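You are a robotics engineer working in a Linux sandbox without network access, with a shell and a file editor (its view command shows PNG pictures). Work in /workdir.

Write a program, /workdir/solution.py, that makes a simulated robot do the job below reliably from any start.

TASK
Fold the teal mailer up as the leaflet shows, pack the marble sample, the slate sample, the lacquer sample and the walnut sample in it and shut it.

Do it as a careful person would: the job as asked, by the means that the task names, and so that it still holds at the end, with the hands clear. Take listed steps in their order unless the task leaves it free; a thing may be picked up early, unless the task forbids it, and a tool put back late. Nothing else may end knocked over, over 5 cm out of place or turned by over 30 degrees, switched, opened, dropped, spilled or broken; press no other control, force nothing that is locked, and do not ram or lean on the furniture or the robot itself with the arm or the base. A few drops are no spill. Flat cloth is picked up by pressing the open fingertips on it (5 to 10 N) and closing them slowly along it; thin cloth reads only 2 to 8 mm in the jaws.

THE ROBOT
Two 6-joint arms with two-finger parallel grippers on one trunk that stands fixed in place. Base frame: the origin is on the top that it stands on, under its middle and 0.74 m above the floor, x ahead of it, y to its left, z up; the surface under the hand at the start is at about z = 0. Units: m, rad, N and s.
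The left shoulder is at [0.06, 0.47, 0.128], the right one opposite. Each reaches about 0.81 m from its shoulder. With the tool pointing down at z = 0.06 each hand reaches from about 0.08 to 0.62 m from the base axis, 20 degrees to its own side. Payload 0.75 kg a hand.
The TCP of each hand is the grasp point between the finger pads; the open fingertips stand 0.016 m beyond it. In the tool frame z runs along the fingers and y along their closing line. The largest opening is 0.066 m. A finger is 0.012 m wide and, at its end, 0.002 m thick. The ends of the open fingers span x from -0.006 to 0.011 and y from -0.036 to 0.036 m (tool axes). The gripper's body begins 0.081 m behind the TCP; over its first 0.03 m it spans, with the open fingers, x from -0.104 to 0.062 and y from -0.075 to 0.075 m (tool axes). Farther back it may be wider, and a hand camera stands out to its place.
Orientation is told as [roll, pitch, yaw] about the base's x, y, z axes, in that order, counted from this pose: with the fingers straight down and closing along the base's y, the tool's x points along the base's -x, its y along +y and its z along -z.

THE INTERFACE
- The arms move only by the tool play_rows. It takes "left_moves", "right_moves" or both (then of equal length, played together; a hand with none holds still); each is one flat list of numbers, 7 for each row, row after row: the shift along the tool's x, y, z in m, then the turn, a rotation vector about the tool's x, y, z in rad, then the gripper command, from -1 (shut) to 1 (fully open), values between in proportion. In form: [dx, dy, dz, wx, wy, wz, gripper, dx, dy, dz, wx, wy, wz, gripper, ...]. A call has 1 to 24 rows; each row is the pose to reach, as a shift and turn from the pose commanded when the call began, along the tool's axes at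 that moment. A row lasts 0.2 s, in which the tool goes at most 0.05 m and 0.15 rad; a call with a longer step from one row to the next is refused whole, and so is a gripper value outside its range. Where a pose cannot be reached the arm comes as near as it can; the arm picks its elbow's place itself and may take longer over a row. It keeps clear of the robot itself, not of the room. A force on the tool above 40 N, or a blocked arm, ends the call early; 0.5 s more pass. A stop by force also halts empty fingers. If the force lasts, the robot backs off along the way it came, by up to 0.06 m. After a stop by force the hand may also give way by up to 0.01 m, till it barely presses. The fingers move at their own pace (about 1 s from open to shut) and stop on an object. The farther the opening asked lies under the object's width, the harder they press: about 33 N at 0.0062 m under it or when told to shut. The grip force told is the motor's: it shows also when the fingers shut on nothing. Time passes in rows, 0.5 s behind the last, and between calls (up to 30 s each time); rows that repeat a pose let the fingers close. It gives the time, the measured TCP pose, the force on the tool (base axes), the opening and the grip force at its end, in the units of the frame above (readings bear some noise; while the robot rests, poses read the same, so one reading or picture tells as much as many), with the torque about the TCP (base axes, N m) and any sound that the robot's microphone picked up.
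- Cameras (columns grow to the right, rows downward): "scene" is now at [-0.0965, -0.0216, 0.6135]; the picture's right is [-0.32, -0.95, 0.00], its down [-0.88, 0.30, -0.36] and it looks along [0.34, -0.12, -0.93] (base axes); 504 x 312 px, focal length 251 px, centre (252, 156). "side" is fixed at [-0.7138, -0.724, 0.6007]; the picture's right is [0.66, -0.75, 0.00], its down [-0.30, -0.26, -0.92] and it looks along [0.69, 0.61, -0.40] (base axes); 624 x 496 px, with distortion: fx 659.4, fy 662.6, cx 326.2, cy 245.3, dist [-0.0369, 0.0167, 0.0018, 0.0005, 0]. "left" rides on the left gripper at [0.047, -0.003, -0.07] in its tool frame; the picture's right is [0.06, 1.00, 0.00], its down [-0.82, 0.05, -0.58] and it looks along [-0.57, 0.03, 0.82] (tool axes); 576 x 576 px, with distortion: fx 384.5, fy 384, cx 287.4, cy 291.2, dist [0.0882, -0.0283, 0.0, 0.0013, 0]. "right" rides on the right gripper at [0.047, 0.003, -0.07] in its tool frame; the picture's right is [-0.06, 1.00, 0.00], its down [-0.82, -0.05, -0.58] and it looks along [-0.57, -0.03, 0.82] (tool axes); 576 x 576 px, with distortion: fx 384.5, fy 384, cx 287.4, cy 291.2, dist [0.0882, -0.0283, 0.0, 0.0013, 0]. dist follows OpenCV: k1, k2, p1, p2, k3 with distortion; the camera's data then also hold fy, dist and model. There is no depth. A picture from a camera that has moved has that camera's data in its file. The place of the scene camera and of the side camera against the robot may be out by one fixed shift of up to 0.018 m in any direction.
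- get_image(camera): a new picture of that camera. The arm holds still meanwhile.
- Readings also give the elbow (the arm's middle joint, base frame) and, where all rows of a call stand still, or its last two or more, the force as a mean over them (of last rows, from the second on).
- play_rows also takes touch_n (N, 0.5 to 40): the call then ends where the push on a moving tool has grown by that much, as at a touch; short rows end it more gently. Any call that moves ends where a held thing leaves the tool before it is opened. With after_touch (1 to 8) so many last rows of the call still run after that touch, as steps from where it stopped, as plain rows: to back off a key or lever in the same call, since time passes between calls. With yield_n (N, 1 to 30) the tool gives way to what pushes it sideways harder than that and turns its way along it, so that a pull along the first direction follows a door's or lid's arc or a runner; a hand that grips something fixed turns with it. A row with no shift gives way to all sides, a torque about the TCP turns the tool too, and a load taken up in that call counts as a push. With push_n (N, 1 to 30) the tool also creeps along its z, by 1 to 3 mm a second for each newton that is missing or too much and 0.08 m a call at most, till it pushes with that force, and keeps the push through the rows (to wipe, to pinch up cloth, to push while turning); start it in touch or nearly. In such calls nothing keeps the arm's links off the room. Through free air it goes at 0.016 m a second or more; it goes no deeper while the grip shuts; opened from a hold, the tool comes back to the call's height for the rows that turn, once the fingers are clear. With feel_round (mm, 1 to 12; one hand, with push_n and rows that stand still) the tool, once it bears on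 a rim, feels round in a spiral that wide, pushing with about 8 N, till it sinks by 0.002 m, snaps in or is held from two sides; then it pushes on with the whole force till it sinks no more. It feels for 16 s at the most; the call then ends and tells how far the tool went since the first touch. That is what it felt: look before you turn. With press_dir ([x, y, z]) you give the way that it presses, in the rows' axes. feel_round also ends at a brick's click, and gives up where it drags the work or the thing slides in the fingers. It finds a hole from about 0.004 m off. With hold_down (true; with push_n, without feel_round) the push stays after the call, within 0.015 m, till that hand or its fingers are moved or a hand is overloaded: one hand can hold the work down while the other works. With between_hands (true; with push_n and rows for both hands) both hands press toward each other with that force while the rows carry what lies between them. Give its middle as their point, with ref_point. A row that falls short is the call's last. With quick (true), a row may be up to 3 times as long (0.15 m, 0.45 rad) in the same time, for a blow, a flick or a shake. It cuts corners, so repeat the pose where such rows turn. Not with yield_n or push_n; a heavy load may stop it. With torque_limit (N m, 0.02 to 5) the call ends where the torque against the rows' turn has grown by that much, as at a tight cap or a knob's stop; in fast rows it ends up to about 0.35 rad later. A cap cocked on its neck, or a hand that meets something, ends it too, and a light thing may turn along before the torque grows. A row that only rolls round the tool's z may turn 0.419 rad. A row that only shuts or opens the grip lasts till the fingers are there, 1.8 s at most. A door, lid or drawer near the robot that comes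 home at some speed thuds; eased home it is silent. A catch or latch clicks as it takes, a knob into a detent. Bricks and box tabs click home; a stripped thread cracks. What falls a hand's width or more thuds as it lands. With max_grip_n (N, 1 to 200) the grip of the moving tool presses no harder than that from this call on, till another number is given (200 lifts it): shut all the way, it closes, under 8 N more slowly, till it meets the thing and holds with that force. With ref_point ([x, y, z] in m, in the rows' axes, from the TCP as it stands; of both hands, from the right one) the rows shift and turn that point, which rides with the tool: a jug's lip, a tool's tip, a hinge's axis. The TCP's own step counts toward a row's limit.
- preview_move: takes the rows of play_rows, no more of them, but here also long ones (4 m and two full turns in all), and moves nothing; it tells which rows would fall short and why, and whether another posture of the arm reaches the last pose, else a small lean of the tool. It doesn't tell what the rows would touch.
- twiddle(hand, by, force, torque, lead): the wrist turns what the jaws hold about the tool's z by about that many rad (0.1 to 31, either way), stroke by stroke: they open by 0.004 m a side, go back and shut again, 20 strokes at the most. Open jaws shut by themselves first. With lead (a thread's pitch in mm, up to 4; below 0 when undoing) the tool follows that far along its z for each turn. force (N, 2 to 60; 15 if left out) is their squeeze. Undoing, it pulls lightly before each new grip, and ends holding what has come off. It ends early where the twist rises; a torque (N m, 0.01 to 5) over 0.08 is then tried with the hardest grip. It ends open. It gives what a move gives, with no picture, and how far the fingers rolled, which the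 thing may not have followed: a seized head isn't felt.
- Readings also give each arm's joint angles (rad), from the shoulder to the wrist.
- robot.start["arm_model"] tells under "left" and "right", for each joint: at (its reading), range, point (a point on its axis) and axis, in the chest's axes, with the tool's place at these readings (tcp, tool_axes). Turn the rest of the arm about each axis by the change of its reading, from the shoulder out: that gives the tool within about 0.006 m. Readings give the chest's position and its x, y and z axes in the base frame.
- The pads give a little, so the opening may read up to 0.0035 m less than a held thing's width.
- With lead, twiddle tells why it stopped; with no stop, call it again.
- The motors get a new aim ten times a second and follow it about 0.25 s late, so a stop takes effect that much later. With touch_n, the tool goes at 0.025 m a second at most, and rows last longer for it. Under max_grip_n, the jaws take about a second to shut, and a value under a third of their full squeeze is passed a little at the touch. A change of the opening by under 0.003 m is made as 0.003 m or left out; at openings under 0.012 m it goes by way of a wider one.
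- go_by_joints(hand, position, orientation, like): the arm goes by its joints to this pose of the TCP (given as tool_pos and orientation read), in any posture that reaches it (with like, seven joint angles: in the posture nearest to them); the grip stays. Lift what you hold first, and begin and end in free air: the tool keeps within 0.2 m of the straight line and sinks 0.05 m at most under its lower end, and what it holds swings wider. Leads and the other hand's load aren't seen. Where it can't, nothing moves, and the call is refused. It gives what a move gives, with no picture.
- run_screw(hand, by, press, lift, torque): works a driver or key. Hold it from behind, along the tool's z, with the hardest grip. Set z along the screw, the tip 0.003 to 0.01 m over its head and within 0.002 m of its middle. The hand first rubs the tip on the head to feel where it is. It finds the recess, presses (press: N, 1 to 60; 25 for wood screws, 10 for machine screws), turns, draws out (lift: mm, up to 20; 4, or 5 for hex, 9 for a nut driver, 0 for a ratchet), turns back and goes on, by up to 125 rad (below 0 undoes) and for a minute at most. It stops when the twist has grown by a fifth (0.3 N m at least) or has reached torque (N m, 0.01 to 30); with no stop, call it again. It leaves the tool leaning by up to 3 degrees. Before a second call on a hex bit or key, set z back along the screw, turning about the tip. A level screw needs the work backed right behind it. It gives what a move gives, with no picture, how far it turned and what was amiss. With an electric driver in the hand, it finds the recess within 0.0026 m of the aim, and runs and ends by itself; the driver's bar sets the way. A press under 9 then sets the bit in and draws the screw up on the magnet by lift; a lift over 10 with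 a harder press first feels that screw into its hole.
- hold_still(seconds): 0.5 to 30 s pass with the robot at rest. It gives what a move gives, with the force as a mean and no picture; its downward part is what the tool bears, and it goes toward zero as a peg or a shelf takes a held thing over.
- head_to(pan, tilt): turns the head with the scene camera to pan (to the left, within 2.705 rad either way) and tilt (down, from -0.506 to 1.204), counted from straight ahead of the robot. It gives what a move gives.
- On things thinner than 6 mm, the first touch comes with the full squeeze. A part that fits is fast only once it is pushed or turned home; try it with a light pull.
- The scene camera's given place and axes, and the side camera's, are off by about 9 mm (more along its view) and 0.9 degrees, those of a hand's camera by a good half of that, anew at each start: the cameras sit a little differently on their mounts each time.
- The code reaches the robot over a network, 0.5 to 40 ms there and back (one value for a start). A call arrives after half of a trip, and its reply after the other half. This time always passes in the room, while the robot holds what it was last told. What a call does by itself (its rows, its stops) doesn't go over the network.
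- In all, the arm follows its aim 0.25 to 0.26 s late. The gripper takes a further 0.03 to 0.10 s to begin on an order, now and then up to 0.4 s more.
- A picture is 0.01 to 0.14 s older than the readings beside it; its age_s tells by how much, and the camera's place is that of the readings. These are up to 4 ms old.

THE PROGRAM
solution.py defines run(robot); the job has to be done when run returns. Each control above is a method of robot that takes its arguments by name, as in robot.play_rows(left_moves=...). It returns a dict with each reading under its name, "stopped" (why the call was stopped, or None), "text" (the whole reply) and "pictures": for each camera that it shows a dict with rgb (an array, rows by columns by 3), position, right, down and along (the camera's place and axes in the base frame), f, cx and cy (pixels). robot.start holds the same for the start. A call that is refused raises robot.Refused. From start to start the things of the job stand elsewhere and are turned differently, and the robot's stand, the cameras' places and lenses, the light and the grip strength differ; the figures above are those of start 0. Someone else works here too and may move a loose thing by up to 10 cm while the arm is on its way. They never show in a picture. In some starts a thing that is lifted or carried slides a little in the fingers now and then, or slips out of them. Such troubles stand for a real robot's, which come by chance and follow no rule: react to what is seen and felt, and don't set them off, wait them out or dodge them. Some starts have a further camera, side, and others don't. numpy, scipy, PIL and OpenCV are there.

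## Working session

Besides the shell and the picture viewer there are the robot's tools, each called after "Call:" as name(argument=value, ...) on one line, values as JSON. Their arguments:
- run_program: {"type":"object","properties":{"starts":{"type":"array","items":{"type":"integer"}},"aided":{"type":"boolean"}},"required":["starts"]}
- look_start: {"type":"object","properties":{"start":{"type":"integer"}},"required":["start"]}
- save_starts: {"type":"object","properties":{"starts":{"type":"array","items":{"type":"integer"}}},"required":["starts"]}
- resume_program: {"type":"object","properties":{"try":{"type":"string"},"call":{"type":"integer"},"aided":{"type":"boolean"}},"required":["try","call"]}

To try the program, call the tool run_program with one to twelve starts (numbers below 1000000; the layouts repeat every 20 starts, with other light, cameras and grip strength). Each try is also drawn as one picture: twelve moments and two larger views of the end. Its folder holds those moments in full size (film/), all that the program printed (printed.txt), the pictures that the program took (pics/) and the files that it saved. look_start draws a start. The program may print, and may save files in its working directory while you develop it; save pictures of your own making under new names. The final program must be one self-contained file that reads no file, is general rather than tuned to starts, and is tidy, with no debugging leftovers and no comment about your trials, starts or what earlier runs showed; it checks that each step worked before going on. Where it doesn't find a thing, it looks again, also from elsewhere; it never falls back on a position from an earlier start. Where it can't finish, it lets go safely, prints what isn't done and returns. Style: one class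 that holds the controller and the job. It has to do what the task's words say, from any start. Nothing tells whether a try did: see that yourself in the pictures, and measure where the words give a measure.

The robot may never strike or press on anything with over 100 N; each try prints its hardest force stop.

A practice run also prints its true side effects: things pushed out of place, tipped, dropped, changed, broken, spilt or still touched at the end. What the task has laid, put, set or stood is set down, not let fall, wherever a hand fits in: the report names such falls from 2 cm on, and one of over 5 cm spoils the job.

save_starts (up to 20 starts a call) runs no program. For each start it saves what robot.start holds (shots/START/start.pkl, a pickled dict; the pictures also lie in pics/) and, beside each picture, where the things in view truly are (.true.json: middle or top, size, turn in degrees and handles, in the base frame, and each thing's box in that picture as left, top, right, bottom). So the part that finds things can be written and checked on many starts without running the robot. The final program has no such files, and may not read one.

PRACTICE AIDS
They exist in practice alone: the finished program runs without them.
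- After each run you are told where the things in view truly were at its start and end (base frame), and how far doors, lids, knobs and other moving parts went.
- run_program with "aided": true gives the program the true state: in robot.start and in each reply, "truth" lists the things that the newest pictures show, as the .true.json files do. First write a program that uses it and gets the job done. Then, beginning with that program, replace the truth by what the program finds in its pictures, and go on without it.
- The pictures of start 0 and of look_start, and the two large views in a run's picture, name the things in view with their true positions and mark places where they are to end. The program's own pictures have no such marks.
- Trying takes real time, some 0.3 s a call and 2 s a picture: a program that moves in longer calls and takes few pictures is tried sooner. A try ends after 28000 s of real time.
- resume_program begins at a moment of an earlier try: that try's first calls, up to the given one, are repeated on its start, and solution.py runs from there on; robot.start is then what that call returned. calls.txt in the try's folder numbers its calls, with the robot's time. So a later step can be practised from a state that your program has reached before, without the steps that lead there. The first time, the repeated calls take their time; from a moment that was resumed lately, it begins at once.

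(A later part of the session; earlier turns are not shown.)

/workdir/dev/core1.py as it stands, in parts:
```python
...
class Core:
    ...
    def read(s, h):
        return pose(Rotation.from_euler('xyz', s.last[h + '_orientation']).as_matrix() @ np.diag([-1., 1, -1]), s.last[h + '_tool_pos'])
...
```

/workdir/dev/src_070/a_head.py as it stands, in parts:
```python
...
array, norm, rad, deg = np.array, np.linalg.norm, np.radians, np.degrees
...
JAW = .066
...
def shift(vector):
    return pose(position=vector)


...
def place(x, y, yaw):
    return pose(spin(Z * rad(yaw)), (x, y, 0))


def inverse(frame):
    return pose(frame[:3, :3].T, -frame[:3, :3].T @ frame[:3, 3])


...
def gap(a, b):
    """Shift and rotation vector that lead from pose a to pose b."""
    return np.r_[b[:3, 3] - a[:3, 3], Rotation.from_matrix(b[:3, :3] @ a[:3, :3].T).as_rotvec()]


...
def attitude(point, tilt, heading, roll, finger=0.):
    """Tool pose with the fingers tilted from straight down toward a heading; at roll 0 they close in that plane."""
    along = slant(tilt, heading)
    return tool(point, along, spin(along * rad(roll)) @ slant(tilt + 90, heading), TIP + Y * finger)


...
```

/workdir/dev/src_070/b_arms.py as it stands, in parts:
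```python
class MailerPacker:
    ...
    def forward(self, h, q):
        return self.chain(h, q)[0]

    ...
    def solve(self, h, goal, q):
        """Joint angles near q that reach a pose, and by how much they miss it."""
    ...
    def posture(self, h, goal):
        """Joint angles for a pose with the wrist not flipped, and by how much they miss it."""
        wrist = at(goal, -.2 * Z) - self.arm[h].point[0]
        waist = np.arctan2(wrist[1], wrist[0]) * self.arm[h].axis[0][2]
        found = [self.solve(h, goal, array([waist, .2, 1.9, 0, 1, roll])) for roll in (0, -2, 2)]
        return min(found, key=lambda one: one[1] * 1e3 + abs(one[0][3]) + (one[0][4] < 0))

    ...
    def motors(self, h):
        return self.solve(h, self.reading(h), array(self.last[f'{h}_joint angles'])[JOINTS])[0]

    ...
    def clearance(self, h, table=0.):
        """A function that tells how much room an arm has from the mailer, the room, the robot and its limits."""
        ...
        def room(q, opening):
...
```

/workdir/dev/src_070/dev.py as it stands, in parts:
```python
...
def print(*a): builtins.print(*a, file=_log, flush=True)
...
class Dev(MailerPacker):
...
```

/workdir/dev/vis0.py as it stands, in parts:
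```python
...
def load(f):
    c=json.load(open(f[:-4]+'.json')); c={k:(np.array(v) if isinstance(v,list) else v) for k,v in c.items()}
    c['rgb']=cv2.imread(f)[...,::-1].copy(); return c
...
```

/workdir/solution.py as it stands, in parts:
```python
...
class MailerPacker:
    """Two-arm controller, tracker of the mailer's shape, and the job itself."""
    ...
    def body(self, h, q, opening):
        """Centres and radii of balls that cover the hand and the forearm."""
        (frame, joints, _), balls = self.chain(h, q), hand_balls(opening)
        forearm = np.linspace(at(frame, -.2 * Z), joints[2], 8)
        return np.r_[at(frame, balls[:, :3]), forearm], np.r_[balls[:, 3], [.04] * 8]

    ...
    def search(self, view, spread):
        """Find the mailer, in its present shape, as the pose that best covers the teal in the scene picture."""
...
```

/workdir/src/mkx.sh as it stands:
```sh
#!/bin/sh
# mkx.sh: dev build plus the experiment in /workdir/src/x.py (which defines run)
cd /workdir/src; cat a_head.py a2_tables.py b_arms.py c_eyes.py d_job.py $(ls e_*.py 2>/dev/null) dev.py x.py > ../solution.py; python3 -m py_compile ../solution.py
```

View /workdir/shots/11/pics/000_scene.png

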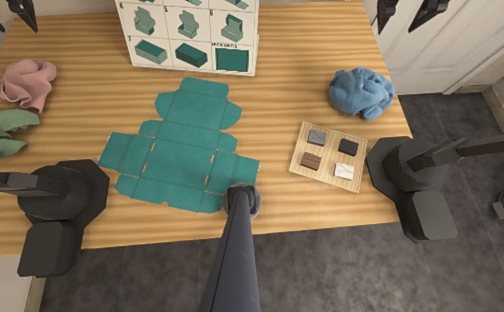

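```bash
cd /workdir/src; cat > x.py <<'E'
def run(robot):
    s = Dev(robot); h = 'right'; s.box = place(.24, .07, 0); rng = np.random.default_rng(1); out = []
    here, q0 = s.arm[h].aim, s.motors(h); room = s.clearance(h, -1); k = 0
    while len(out) < 900:
        d, a = rng.uniform(.11, .22), rad(rng.uniform(20, 135))
        p = array([.06 + d * np.cos(a), -.47 + d * np.sin(a), .004]); tilt = rng.choice([0, 12, -12, 22, 32, -22]); heading = rng.uniform(-180, 180)
        G = attitude(p, tilt, heading, 90); q, miss = s.posture(h, G)
        if miss > .001 or q[4] < .15 or room(q, JAW) < -.03: continue
        q1, m = s.solve(h, shift(.1 * Z) @ G, q)
        P = [s.forward(h, x) for x in np.linspace(q0, q1, 7)[1:]] + [shift(z * Z) @ G for z in (.05, .02, 0)]
        rows = []
        for T in P: rows += np.r_[gap(np.eye(4), inverse(here) @ T), 1].tolist()
        try: r = robot.preview_move(right_moves=rows); t = r['text']
        except Exception as e: t = 'REFUSED ' + str(e)
        if k < 6: print(list(r), t[:600]); k += 1
        out.append((p, tilt, heading, q, room(q, JAW), t))
    pickle.dump(out, open('prev.pkl', 'wb'))
E
./mkx.sh
```

```text
(no output)
```

Call:
run_program(starts=[11], aided=true)

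```text
start 11: the program ran to its end; ended at 29 s after 900 calls; force stops 0; side effects: none; picture: runs/078_start11/film.png
truly, at the start (base frame, m): teal mailer middle [0.132, 0.177, 0.002], turned -106.0 degrees; marble sample middle [0.065, -0.29, 0.014], turned -20.0 degrees; teal mailer inside top [0.136, 0.175, 0.003], turned -106.0 degrees; slate sample middle [0.174, -0.235, 0.014], turned -20.0 degrees; lacquer sample middle [0.137, -0.321, 0.014], turned -26.0 degrees; walnut sample middle [0.102, -0.204, 0.014], turned -26.0 degrees; blue pyjama top middle [0.324, -0.4, 0.029], its own corners (two of the hem, then the upper outer ends) [[0.372, -0.42, 0.002], [0.306, -0.414, 0.001], [0.238, -0.42, 0.001], [0.389, -0.362, 0.001]], the middle of its top edge [0.269, -0.385, 0.022], 20% lying open; fingertip towel middle [0.454, 0.679, 0.019], its own corners [[0.475, 0.755, 0.003], [0.546, 0.674, 0.003], [0.334, 0.617, 0.003], [0.465, 0.736, 0.029]], 33% lying open; teal mailer left inner wall middle [0.188, 0.368, 0.002], turned to 0.0 degrees (shut 90.0, open 0.0); sample board middle [0.119, -0.262, 0.005], turned -23.0 degrees; fingertip towel middle [0.28, 0.71, 0.023], its own corners [[0.336, 0.695, 0.003], [0.292, 0.608, 0.003], [0.227, 0.621, 0.003], [0.358, 0.745, 0.003]], 27% lying open; teal mailer left lid wing middle [0.341, 0.23, 0.002], turned to 0.0 degrees (shut 90.0, open 0.0); teal mailer left back ear middle [0.254, 0.268, 0.002], turned to 0.0 degrees (shut 90.0, open 0.0); teal mailer left wall top middle [0.178, 0.335, 0.002], turned to 0.0 degrees (shut 90.0, open 0.0); teal mailer left outer wall middle [0.169, 0.301, 0.002], turned to 0.0 degrees (shut 90.0, open 0.0); mailer leaflet middle [0.557, 0.12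, 0.133], turned -100.0 degrees
truly, at the end (base frame, m): teal mailer middle [0.132, 0.177, 0.002], turned -106.0 degrees; marble sample middle [0.065, -0.29, 0.014], turned -20.0 degrees; teal mailer inside top [0.136, 0.175, 0.003], turned -106.0 degrees; slate sample middle [0.174, -0.235, 0.014], turned -20.0 degrees; lacquer sample middle [0.137, -0.321, 0.014], turned -26.0 degrees; walnut sample middle [0.102, -0.204, 0.014], turned -26.0 degrees; blue pyjama top middle [0.324, -0.4, 0.029], its own corners (two of the hem, then the upper outer ends) [[0.372, -0.42, 0.002], [0.306, -0.414, 0.001], [0.238, -0.42, 0.001], [0.389, -0.362, 0.001]], the middle of its top edge [0.269, -0.385, 0.022], 20% lying open; fingertip towel middle [0.454, 0.679, 0.019], its own corners [[0.475, 0.755, 0.003], [0.546, 0.674, 0.003], [0.334, 0.617, 0.003], [0.465, 0.736, 0.029]], 33% lying open; teal mailer left inner wall middle [0.188, 0.368, 0.002], turned to 0.0 degrees (shut 90.0, open 0.0); sample board middle [0.119, -0.262, 0.005], turned -23.0 degrees; fingertip towel middle [0.28, 0.71, 0.023], its own corners [[0.336, 0.695, 0.003], [0.292, 0.608, 0.003], [0.227, 0.621, 0.003], [0.358, 0.745, 0.003]], 27% lying open; teal mailer left lid wing middle [0.341, 0.23, 0.002], turned to 0.0 degrees (shut 90.0, open 0.0); teal mailer left back ear middle [0.254, 0.268, 0.002], turned to 0.0 degrees (shut 90.0, open 0.0); teal mailer left wall top middle [0.178, 0.335, 0.002], turned to 0.0 degrees (shut 90.0, open 0.0); teal mailer left outer wall middle [0.169, 0.301, 0.002], turned to 0.0 degrees (shut 90.0, open 0.0); mailer leaflet middle [0.557, 0.12, 0.133], turned -100.0 degrees
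truly, parts that move: teal mailer left inner wall turns from 90 (shut) to 0 (open) degrees: 0 at the start, 0 to 0 on the way, 0 at the end; teal mailer left lid wing turns from 90 (shut) to 0 (open) degrees: 0 at the start, 0 to 0 on the way, 0 at the end; teal mailer left back ear turns from 90 (shut) to 0 (open) degrees: 0 at the start, 0 to 0 on the way, 0 at the end; teal mailer left wall top turns from 90 (shut) to 0 (open) degrees: 0 at the start, 0 to 0 on the way, 0 at the end; teal mailer left outer wall turns from 90 (shut) to 0 (open) degrees: 0 at the start, 0 to 0 on the way, 0 at the end
```

```bash
cd /workdir; cat runs/078_start11/log.txt | cut -c1-700
```

```text
['stopped', 'text', 'right hand would fall short', 'truth', 'pictures'] right hand would fall short: row 8, 9 (row 8: the arm would meet the robot's body; short by 0.013 m and 0.0 rad; no clear posture reaches the last pose from here; it does with the tool turned by [-0.244, 0.087, 0.0] rad about the base axes)
['stopped', 'text', 'right hand would fall short', 'truth', 'pictures'] right hand would fall short: row 7, 8, 9 (row 7: the arm would meet the robot's body; short by 0.006 m and 0.0 rad; no clear posture reaches the last pose from here; it does with the tool turned by [-0.506, 0.157, 0.0] rad about the base axes)
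['stopped', 'text', 'every row is in reach', 'truth', 'pictures'] every row is in reach
['stopped', 'text', 'right hand would fall short', 'truth', 'pictures'] right hand would fall short: row 7, 8, 9 (row 7: the arm would meet the robot's body; short by 0.017 m and 0.0 rad; no clear posture reaches the last pose from here)
['stopped', 'text', 'right hand would fall short', 'truth', 'pictures'] right hand would fall short: row 7, 8, 9 (row 7: the arm would meet the robot's body; short by 0.029 m and 0.0 rad; no clear posture reaches the last pose from here)
['stopped', 'text', 'right hand would fall short', 'truth', 'pictures'] right hand would fall short: row 7, 8, 9 (row 7: the arm would meet the robot's body; short by 0.021 m and 0.0 rad; no clear posture reaches the last pose from here; it does with the tool turned by [-0.506, 0.122, 0.0] rad about the base axes)
```

```bash
cd /workdir; cat > /tmp/prev.py <<'E'
import pickle,re,sys,os,numpy as np
np.set_printoptions(precision=0,suppress=True,linewidth=200)
os.chdir('/tmp'); M={}; exec(open('/workdir/solution.py').read(),M); globals().update({k:v for k,v in M.items() if k not in('print',)})
class R: start=pickle.load(open('/workdir/shots/11/start.pkl','rb'))
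s=MailerPacker(R); h='right'
O=pickle.load(open('/workdir/runs/078_start11/prev.pkl','rb')); D=[]
for p,tilt,heading,q,room,t in O:
    bad=bool(re.search(r'9 \(',t)); body='body' in t
    if bad and not body: continue
    D.append((p,tilt,heading,q,room,bad))
print(len(D))
r=np.array([d[4] for d in D])*1000; b=np.array([d[5] for d in D])
for lo in range(-30,50,5): m=(r>=lo)&(r<lo+5); print(lo,m.sum(),b[m].sum())
foot=s.arm[h].point[0]
for p,tilt,heading,q,room,bad in sorted(D,key=lambda d:-d[4]):
    if bad and room>.008:
        P,rad_=s.body(h,q,JAW); ff=np.hypot(*(P[:,:2]-foot[:2]).T); i=np.argmin((ff-rad_)[:-6])
        print('room %.0f'%(room*1000),p[:2]*1000,tilt,'%.0f'%heading,np.round(q*57.3),'nearest ball',i,'ff %.0f z %.0f'%(ff[i]*1000,P[i,2]*1000),'wrist ff %.0f z %.0f'%(ff[-8]*1000,P[-8,2]*1000))
pickle.dump(D,open('/tmp/D.pkl','wb'))
E
python3 /tmp/prev.py | head -70
```

```text
732
-30 35 35
-25 26 25
-20 47 40
-15 39 33
-10 41 31
-5 45 32
0 40 23
5 39 26
10 39 20
15 47 15
20 47 19
25 49 12
30 34 4
35 48 5
40 31 1
45 29 0
room 63 [ -65.8 -330.4] 22 -0 [146.  -1. 140. -14.  60. -24.] nearest ball 3 ff 178 z 63 wrist ff 254 z 202
room 55 [ -51.6 -354.8] 22 -27 [141.  -2. 142.  -5.  62.  -9.] nearest ball 15 ff 157 z 100 wrist ff 243 z 202
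room 52 [ -46.9 -346.7] 22 -14 [143.  -3. 143. -10.  61. -17.] nearest ball 15 ff 160 z 100 wrist ff 238 z 202
room 41 [ -18.5 -378.9] 32 -58 [126.   1. 144.   3.  68.   3.] nearest ball 15 ff 133 z 99 wrist ff 238 z 185
room 38 [  88.  -340.3] 32 -58 [ 99.  -0. 145. -13.  66. -15.] nearest ball 0 ff 115 z 9 wrist ff 233 z 185
room 37 [  24.8 -322.3] 22 -25 [122.  -7. 147. -14.  59. -24.] nearest ball 3 ff 140 z 63 wrist ff 215 z 202
room 36 [ 163.1 -376.7] 32 -81 [ 68.  -1. 146. -18.  65. -19.] nearest ball 2 ff 124 z 38 wrist ff 227 z 185
room 36 [ 150.1 -351.8] 22 -176 [ 35.  -7. 147.  13.  59.  23.] nearest ball 7 ff 140 z 63 wrist ff 215 z 202
room 36 [  63.4 -312.1] 22 -31 [109.  -7. 147. -16.  58. -29.] nearest ball 3 ff 138 z 63 wrist ff 214 z 202
room 34 [ 144.4 -354. ] 32 170 [ 25.  -2. 147.  20.  64.  22.] nearest ball 7 ff 129 z 58 wrist ff 223 z 185
room 34 [  36.7 -338.4] 32 -133 [ 75.  -1. 146.  16.  65.  17.] nearest ball 6 ff 122 z 38 wrist ff 226 z 185
room 33 [  29.3 -350.2] 32 -39 [122.  -1. 145. -11.  66. -12.] nearest ball 0 ff 110 z 9 wrist ff 230 z 185
room 32 [ 148.1 -340.8] 32 158 [ 23.  -3. 148.  26.  61.  28.] nearest ball 7 ff 127 z 58 wrist ff 215 z 185
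room 30 [  68.7 -352.9] 32 -127 [ 69.  -1. 146.   9.  67.  10.] nearest ball 4 ff 107 z 9 wrist ff 226 z 185
room 29 [  61.1 -318.6] 32 -15 [122.  -3. 148. -24.  62. -26.] nearest ball 3 ff 124 z 58 wrist ff 214 z 185
room 27 [ 177.1 -369.6] -22 103 [ 60. -10. 150. -17.  58. 148.] nearest ball 16 ff 139 z 168 wrist ff 201 z 206
room 27 [ 174.8 -349.6] 32 138 [ 11.  -4. 150.  30.  59.  32.] nearest ball 8 ff 121 z 83 wrist ff 206 z 185
room 27 [ 116.  -331.9] 22 -47 [ 91.  -9. 150. -17.  57. -31.] nearest ball 3 ff 126 z 63 wrist ff 201 z 202
room 27 [ 158.4 -411.9] 32 177 [ 13.  -2. 147.   9.  66.  10.] nearest ball 4 ff 104 z 9 wrist ff 223 z 185
room 26 [  10.9 -358.7] 22 -85 [106.  -9. 149.   5.  61.   8.] nearest ball 15 ff 118 z 100 wrist ff 204 z 202
room 26 [ 184.8 -362.5] -22 116 [ 62. -11. 150. -21.  56. 141.] nearest ball 8 ff 124 z 95 wrist ff 199 z 206
room 26 [ -40.1 -345.6] -22 -161 [150. -11. 150. -20.  57. 144.] nearest ball 8 ff 124 z 95 wrist ff 198 z 206
room 26 [ 174.2 -356.7] 22 149 [ 20. -10. 150.  21.  56.  37.] nearest ball 8 ff 125 z 91 wrist ff 200 z 202
room 26 [ -27.6 -322.7] -12 -177 [131. -14. 150. -12.  52. 136.] nearest ball 8 ff 132 z 99 wrist ff 193 z 216
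room 25 [  43.  -314.8] 22 -157 [ 72. -10. 150.  20.  56.  35.] nearest ball 7 ff 126 z 63 wrist ff 198 z 202
room 25 [ -51.4 -349.4] -22 -180 [147.  -6. 145. -14.  60. 156.] nearest ball 16 ff 137 z 168 wrist ff 223 z 206
room 25 [  -9.5 -372.7] 22 -79 [115.  -9. 150.   6.  61.  10.] nearest ball 15 ff 117 z 100 wrist ff 200 z 202
room 24 [ 167.6 -418.6] 22 -122 [ 39. -10. 151.  -8.  61. -14.] nearest ball 15 ff 117 z 100 wrist ff 197 z 202
room 24 [  88.3 -355. ] 22 -132 [ 64. -10. 150.   7.  61.  12.] nearest ball 15 ff 116 z 100 wrist ff 198 z 202
room 23 [  68.9 -345.8] 22 -139 [ 68. -10. 151.  11.  60.  19.] nearest ball 7 ff 121 z 63 wrist ff 195 z 202
room 23 [ 183.1 -383. ] 32 133 [ -0.  -5. 150.  27.  60.  28.] nearest ball 7 ff 118 z 58 wrist ff 204 z 185
room 23 [  56.8 -318. ] 32 -172 [ 56.  -5. 151.  27.  60.  29.] nearest ball 7 ff 118 z 58 wrist ff 203 z 185
room 23 [ -54.5 -343.7] -12 -178 [141. -13. 149. -10.  53. 146.] nearest ball 16 ff 135 z 157 wrist ff 199 z 216
room 23 [  47.3 -340.7] 32 -22 [125.  -3. 149. -19.  64. -20.] nearest ball 3 ff 118 z 58 wrist ff 212 z 185
room 22 [ 193.2 -407.4] 32 -76 [ 60.  -4. 150. -25.  61. -27.] nearest ball 3 ff 117 z 58 wrist ff 206 z 185
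room 22 [  -8.3 -365. ] 22 -105 [104. -11. 151.  12.  60.  21.] nearest ball 7 ff 119 z 63 wrist ff 193 z 202
room 22 [ 113.7 -357.6] 32 -58 [ 93.  -3. 149. -17.  64. -18.] nearest ball 2 ff 110 z 38 wrist ff 213 z 185
room 22 [ 154.1 -381. ] 32 160 [ 13.  -4. 149.  19.  64.  20.] nearest ball 7 ff 117 z 58 wrist ff 211 z 185
room 22 [ 205.8 -397.5] -12 -32 [  16.  -15.  151.   11.   52. -140.] nearest ball 16 ff 139 z 157 wrist ff 187 z 216
room 22 [  87.6 -317.3] 12 -44 [ 92. -14. 151. -10.  52. -36.] nearest ball 3 ff 131 z 66 wrist ff 188 z 214
room 21 [ -33.  -307.5] -22 -141 [143. -12. 151. -28.  50. 125.] nearest ball 8 ff 125 z 95 wrist ff 191 z 206
room 21 [ 159.9 -417.9] 32 167 [  7.  -3. 148.  11.  66.  12.] nearest ball 4 ff 98 z 9 wrist ff 217 z 185
room 21 [ -38.5 -341.7] -22 -152 [151. -12. 152. -22.  55. 138.] nearest ball 8 ff 115 z 95 wrist ff 190 z 206
room 21 [  63.4 -323.5] 12 -49 [ 99. -15. 152.  -8.  54. -27.] nearest ball 3 ff 134 z 66 wrist ff 186 z 214
room 19 [ 210.  -395.4] -22 113 [ 50. -13. 152. -24.  54. 134.] nearest ball 8 ff 115 z 95 wrist ff 188 z 206
room 19 [  79.5 -325.9] 12 -54 [ 93. -15. 152.  -8.  53. -28.] nearest ball 3 ff 131 z 66 wrist ff 184 z 214
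room 19 [ 199.6 -395.3] 12 -86 [ 42. -15. 152. -12.  51. -44.] nearest ball 14 ff 123 z 97 wrist ff 184 z 214
room 19 [ 150.6 -384.8] 22 171 [ 22. -12. 152.  13.  59.  23.] nearest ball 7 ff 114 z 63 wrist ff 189 z 202
room 18 [ 112.7 -328.6] 32 163 [ 33.  -6. 152.  28.  59.  30.] nearest ball 8 ff 111 z 83 wrist ff 198 z 185
room 18 [ 113.5 -366.1] 22 -71 [ 82. -12. 153. -11.  60. -20.] nearest ball 3 ff 113 z 63 wrist ff 187 z 202
room 17 [ -63.3 -319.3] -22 -121 [152. -13. 153. -31.  47. 116.] nearest ball 8 ff 128 z 95 wrist ff 184 z 206
room 17 [  91.7 -344.8] 22 -45 [ 99. -12. 152. -15.  58. -26.] nearest ball 3 ff 112 z 63 wrist ff 187 z 202
room 17 [  98.1 -319.9] -12 134 [ 87. -17. 153. -11.  53. 140.] nearest ball 16 ff 132 z 157 wrist ff 179 z 216Exception ignored on flushing sys.stdout:
BrokenPipeError: [Errno 32] Broken pipe
```

```bash
cd /workdir; ls; wc -l src/*.py; cat src/final.sh src/mk.sh src/mkx.sh; cat src/a_head.py
```

```text
__pycache__
dev
lg.sh
pics
runs
shots
solution.py
src
st.py
start0
    44 src/a2_tables.py
   270 src/a_head.py
   326 src/b_arms.py
   199 src/c_eyes.py
   477 src/d_job.py
    88 src/dev.py
    11 src/draw.py
   154 src/e_a_samples.py
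   115 src/e_lid.py
    68 src/e_run.py
    69 src/fake.py
    12 src/lay.py
    41 src/rp.py
     2 src/sub.py
    27 src/ts1.py
    20 src/tv1.py
    18 src/tv2.py
    17 src/x.py
  1958 total
#!/bin/sh
# builds the final program in /workdir/solution.py
cd /workdir/src; cat a_head.py a2_tables.py b_arms.py c_eyes.py d_job.py e_a_samples.py e_lid.py e_run.py | grep -v '# dev$' > ../solution.py
printf '\n\ndef run(robot):\n    MailerPacker(robot).do_job()\n' >> ../solution.py; python3 -m py_compile ../solution.py
#!/bin/sh
# mk.sh 'python body of run'
cd /workdir/src; cat a_head.py a2_tables.py b_arms.py c_eyes.py d_job.py $(ls e_*.py 2>/dev/null) dev.py > ../solution.py
printf 'def run(robot):\n    %s\n' "$1" >> ../solution.py; python3 -m py_compile ../solution.py
#!/bin/sh
# mkx.sh: dev build plus the experiment in /workdir/src/x.py (which defines run)
cd /workdir/src; cat a_head.py a2_tables.py b_arms.py c_eyes.py d_job.py $(ls e_*.py 2>/dev/null) dev.py x.py > ../solution.py; python3 -m py_compile ../solution.py
"""Fold the teal mailer, pack the four samples in it and shut it.

Mailer frame: origin under the middle of the floor panel, u toward the lid, v to the left, z up.
Hinge angles and hand attitudes are in degrees; lengths are in metres unless they pass through mm().
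"""
import re
from itertools import product
from types import SimpleNamespace

import cv2
import numpy as np
from scipy.optimize import linear_sum_assignment
from scipy.spatial import cKDTree
from scipy.spatial.transform import Rotation

array, norm, rad, deg = np.array, np.linalg.norm, np.radians, np.degrees
X, Y, Z = np.eye(3)

HANDS = ('left', 'right')
OTHER = {'left': 'right', 'right': 'left'}
SIDE = {'left': 1, 'right': -1}
JOINTS = [0, 1, 3, 4, 5, 6]
FRICTION = array([.0045, .026, .008, 0, 0, .002])  # rad by which each joint trails its command
STIFFNESS = array([95., 265, 200, 25, 45, 10])  # N m per rad
PACE = array([12, 12, 10, 7, 7, 6])  # rows per rad in free air
TIP = array([.005, 0, .016])  # middle of the fingertips in the tool frame
JAW = .066
CARD = .003
CREASE = 2.4  # N m per rad for each metre of fold line
FREE = np.zeros(3)

# Where each quantity sits in the estimated state.
OFFSET = {'left': slice(0, 6), 'right': slice(6, 12)}
MOUNT = {'left': slice(12, 18), 'right': slice(18, 24), 'scene': slice(24, 30)}
PLACE = slice(30, 33)
FOLDS = slice(33, 49)


def mm(*values):
    return array(values, float) / 1000


def unit(vector):
    return vector / norm(vector, axis=-1, keepdims=True)


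def dot(a, b):
    return (a * b).sum(-1)


def pose(rotation=np.eye(3), position=(0, 0, 0)):
    frame = np.eye(4)
    frame[:3, :3], frame[:3, 3] = rotation, position
    return frame


def shift(vector):
    return pose(position=vector)


def spin(vector):
    return cv2.Rodrigues(np.asarray(vector, float))[0]


def turn(axis, angle, point):
    rotation = spin(axis * angle)
    return pose(rotation, point - rotation @ point)


def place(x, y, yaw):
    return pose(spin(Z * rad(yaw)), (x, y, 0))


def inverse(frame):
    return pose(frame[:3, :3].T, -frame[:3, :3].T @ frame[:3, 3])


def at(frame, points):
    return np.asarray(points, float) @ frame[:3, :3].T + frame[:3, 3]


def gap(a, b):
    """Shift and rotation vector that lead from pose a to pose b."""
    return np.r_[b[:3, 3] - a[:3, 3], Rotation.from_matrix(b[:3, :3] @ a[:3, :3].T).as_rotvec()]


def blend(a, b, share):
    step = gap(a, b) * share
    return pose(spin(step[3:]) @ a[:3, :3], a[:3, 3] + step[:3])


def ramp(value, knots):
    """Interpolate the rows of a table by its first column."""
    first, *columns = array(knots, float).T
    return [np.interp(value, first, column) for column in columns]


def to_segment(points, a, b):
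    share = np.clip((points - a) @ (b - a) / ((b - a) @ (b - a)), 0, 1)
    return norm(points - a - share[:, None] * (b - a), axis=1)


def tool(point, along, closing, spot=TIP):
    """Tool pose that puts a spot of the hand at a point, given the fingers' direction and closing line."""
    z = unit(along)
    y = unit(closing - z * (z @ closing))
    rotation = np.c_[np.cross(y, z), y, z]
    return pose(rotation, point - rotation @ spot)


def slant(tilt, heading):
    tilt, heading = rad(tilt), rad(heading)
    return array([np.sin(tilt) * np.cos(heading), np.sin(tilt) * np.sin(heading), -np.cos(tilt)])


def attitude(point, tilt, heading, roll, finger=0.):
    """Tool pose with the fingers tilted from straight down toward a heading; at roll 0 they close in that plane."""
    along = slant(tilt, heading)
    return tool(point, along, spin(along * rad(roll)) @ slant(tilt + 90, heading), TIP + Y * finger)


def touching(point, normal, tilt, heading, roll, opening=0.):
    """Like attitude, but it is the fingertips' corner nearest to a surface that lies at the point."""
    frame = attitude(point, tilt, heading, roll)
    toward = np.tanh(-3 * frame[:3, :3].T @ normal)
    return frame @ shift(-toward * (.006, opening / 2 + .002, 0))


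def hand_balls(opening):
    """Centres and radii of balls that cover a hand, in its tool frame."""
    finger = ((1, 10, 7), (4, -6, 12), (8, -25, 18), (12, -48, 25))
    fingers = [(4, side * (opening * 500 + y), z, radius) for side in (1, -1) for y, z, radius in finger]
    rail = [(0, y, -80, 23) for y in range(-60, 61, 20)]
    cameras = [(44, 0, -72, 22), (-100, 0, -118, 42), (-62, 0, -120, 35)]
    return mm(*fingers, *rail, *cameras, *[(0, 0, z, 44) for z in (-120, -155, -190)])


def die_cut():
    """The mailer's panels: parent, hinge and outline as they lie in the flat blank."""
    def mirrored(half):
        return half + [(u, -v) for u, v in half[::-1]]

    table = {
        'floor': (None, (0, 0), Y, mirrored([(61.5, 98.3), (-61.3, 98.3)])),
        'front wall': ('floor', (-61.3, 0), Y, mirrored([(-61.3, 95), (-124, 95), (-124, 11), (-117, 8), (-113, 2)])),
        'back wall': ('floor', (61.5, 0), -Y, mirrored([(124.6, 95), (61.5, 95)])),
        'lid': ('back wall', (124.6, 0), -Y, mirrored([(244.1, 87), (124.6, 87)])),
        'tuck flap': ('lid', (244.1, 0), -Y, mirrored([(302, 65), (299.5, 74), (293, 80.5), (284, 83), (244.1, 83)]))}
    ear = [(122, 95), (120.5, 129), (107, 152), (64.5, 152), (64.5, 95)]
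    wing = [(238, 87), (220, 141), (177, 141), (160, 131), (147, 120), (136, 108), (128, 95), (127, 87)]
    for side, sign in SIDE.items():
        for name, parent, hinge, outline in (
                ('front ear', 'front wall', 95, [(-u, v) for u, v in ear[::-1]]),
                ('back ear', 'back wall', 95, ear),
                ('lid wing', 'lid', 87, wing),
                ('outer wall', 'floor', 98.3, [(62, 98.3), (62, 161.3), (-62, 161.3), (-62, 98.3)]),
                ('wall top', f'{side} outer wall', 161.3, [(60, 161.3), (60, 168.1), (-60, 168.1), (-60, 161.3)]),
                ('inner wall', f'{side} wall top', 168.1, [(59, 168.1), (56, 226), (-56, 226), (-59, 168.1)])):
            table[f'{side} {name}'] = (parent, (0, sign * hinge), sign * X, [(u, sign * v) for u, v in outline[::sign]])
    return {name: SimpleNamespace(parent=parent, hinge=mm(*hinge, 1.5), axis=axis, outline=mm(*outline),
                                  inward=np.cross(axis, Z), length=np.ptp(mm(*outline) @ axis[:2]))
            for name, (parent, hinge, axis, outline) in table.items()}


PANELS = die_cut()
HINGES = list(PANELS)[1:]


def unfold(box, angles):
    """For each panel, the transform that takes it from the flat blank to where these hinge angles put it."""
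    frames = {'floor': box}
    for name in HINGES:
        panel = PANELS[name]
        frames[name] = frames[panel.parent] @ turn(panel.axis, rad(angles.get(name, 0)), panel.hinge)
    return frames


def hangs_on(name, hinge):
    return name is not None and (name == hinge or hangs_on(PANELS[name].parent, hinge))


def borders(outline):
    """Lines that bound an outline, padded to a common count."""
    hull = cv2.convexHull(np.float32(outline))[:, 0].astype(float)
    outward = unit((np.roll(hull, -1, 0) - hull)[:, ::-1] * (1, -1))
    return np.resize(np.c_[outward, -dot(outward, hull)], (10, 3))


def rim():
    """Points along all outlines, with their panel, their outward direction and whether the card is cut there."""
    rows = []
    for index, (name, panel) in enumerate(PANELS.items()):
        folds = [PANELS[hinge] for hinge in HINGES if name in (hinge, PANELS[hinge].parent)]
        corners = np.c_[panel.outline, np.full(len(panel.outline), CARD / 2)]
        sense = np.sign(cv2.contourArea(np.float32(panel.outline), True))
        for a, b in zip(corners, np.roll(corners, -1, 0)):
            count = int(norm(b - a) / .006)
            for point in a + np.outer(np.arange(count) + .5, b - a) / max(count, 1):
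                cut = all(abs((point - fold.hinge) @ fold.inward) > .001 for fold in folds)
                on_tab = 'inner' in name and cut and .016 < abs(point[0]) < .049
                if not on_tab:
                    rows.append((index, point, sense * np.cross(unit(b - a), Z), cut))
    panel, point, outward, cut = map(array, zip(*rows))
    moved_by = array([[hangs_on(name, hinge) for hinge in HINGES] for name in PANELS])[panel]
    return SimpleNamespace(panel=panel, point=point, outward=outward, cut=cut, moved_by=moved_by)


BORDERS = array([borders(panel.outline) for panel in PANELS.values()])
RIM = rim()


def beside_panels(local):
    """How far points, given in each panel's own frame, lie outside that panel's outline."""
    return (local[..., :2] @ BORDERS[..., :2].transpose(0, 2, 1) + BORDERS[:, None, :, 2]).max(2)


def in_panel_frames(frames, points):
    return (points - frames[:, None, :3, 3]) @ frames[:, :3, :3]


def first_hit(frames, eye, points, own):
    """Share of the way from the eye to each point at which the ray meets another panel than its own."""
    start, end = in_panel_frames(frames, eye[None]), in_panel_frames(frames, points)
    share = (CARD / 2 - start[..., 2]) / (end[..., 2] - start[..., 2] + 1e-12)
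    met = (beside_panels(start + share[..., None] * (end - start)) < .001) & (share > 0)
    met[own, np.arange(len(points))] = False
    return np.where(met, share, np.inf).min(0)


def project(view, camera, points):
    """Pixels and depths of points in a picture without distortion."""
    local = at(inverse(camera), points)
    depth = np.maximum(local[..., 2], 1e-3)
    return local[..., :2] / depth[..., None] * view.f + view.centre, depth


def sample(image, pixels):
    """Values of an image between its pixels; zero outside it."""
    grid = np.float32(np.clip(pixels, -9, 9999))
    if not grid.size:
        return np.zeros(grid.shape[:-1] + image.shape[2:], image.dtype)
    return cv2.remap(image, grid, None, cv2.INTER_LINEAR) if grid.ndim == 3 else sample(image, grid[None])[0]


def tealness(rgb):
    red, green, blue = np.moveaxis(rgb, -1, 0)
    return (green - red - abs(blue - green) / 2) / (rgb.mean(-1) + 10)


def teal_edges(rgb):
    """Pixels and outward normals of the places where teal ends against cut card, wood or paper."""
    green_over_red = rgb[..., 1] - rgb[..., 0]
    slope = np.dstack([cv2.Sobel(green_over_red, cv2.CV_32F, *order) for order in ((1, 0), (0, 1))])
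    strength = norm(slope, axis=2)
    rows, columns = np.nonzero(cv2.Canny(np.int16(slope[..., 0]), np.int16(slope[..., 1]), 25, 40, L2gradient=True))
    pixels, outward = np.c_[columns, rows].astype(float), -unit(slope[rows, columns])
    before, middle, after = (sample(strength, pixels + step * outward) for step in (-1, 0, 1))
    pixels += outward * np.clip((after - before) / np.maximum(4 * middle - 2 * (before + after), 1), -.7, .7)[:, None]
    inside, keep = sample(rgb, pixels - 2.5 * outward), False
    for distance in (1.5, 3.5):
        outside = sample(rgb, pixels + distance * outward)
        warm = outside[:, 0] > np.maximum(1.08 * outside[:, 1] + 3, 40)
        redder = (outside[:, 0] > inside[:, 0] + 14) & (tealness(outside) < tealness(inside) - .25)
        keep |= (tealness(inside) > .28) & (warm | redder)
    return pixels[keep], outward[keep]


def twists(points, axes):
    """Turns about axes through points, as velocity of the origin and angular velocity."""
    return np.c_[np.cross(points, axes), axes]
```

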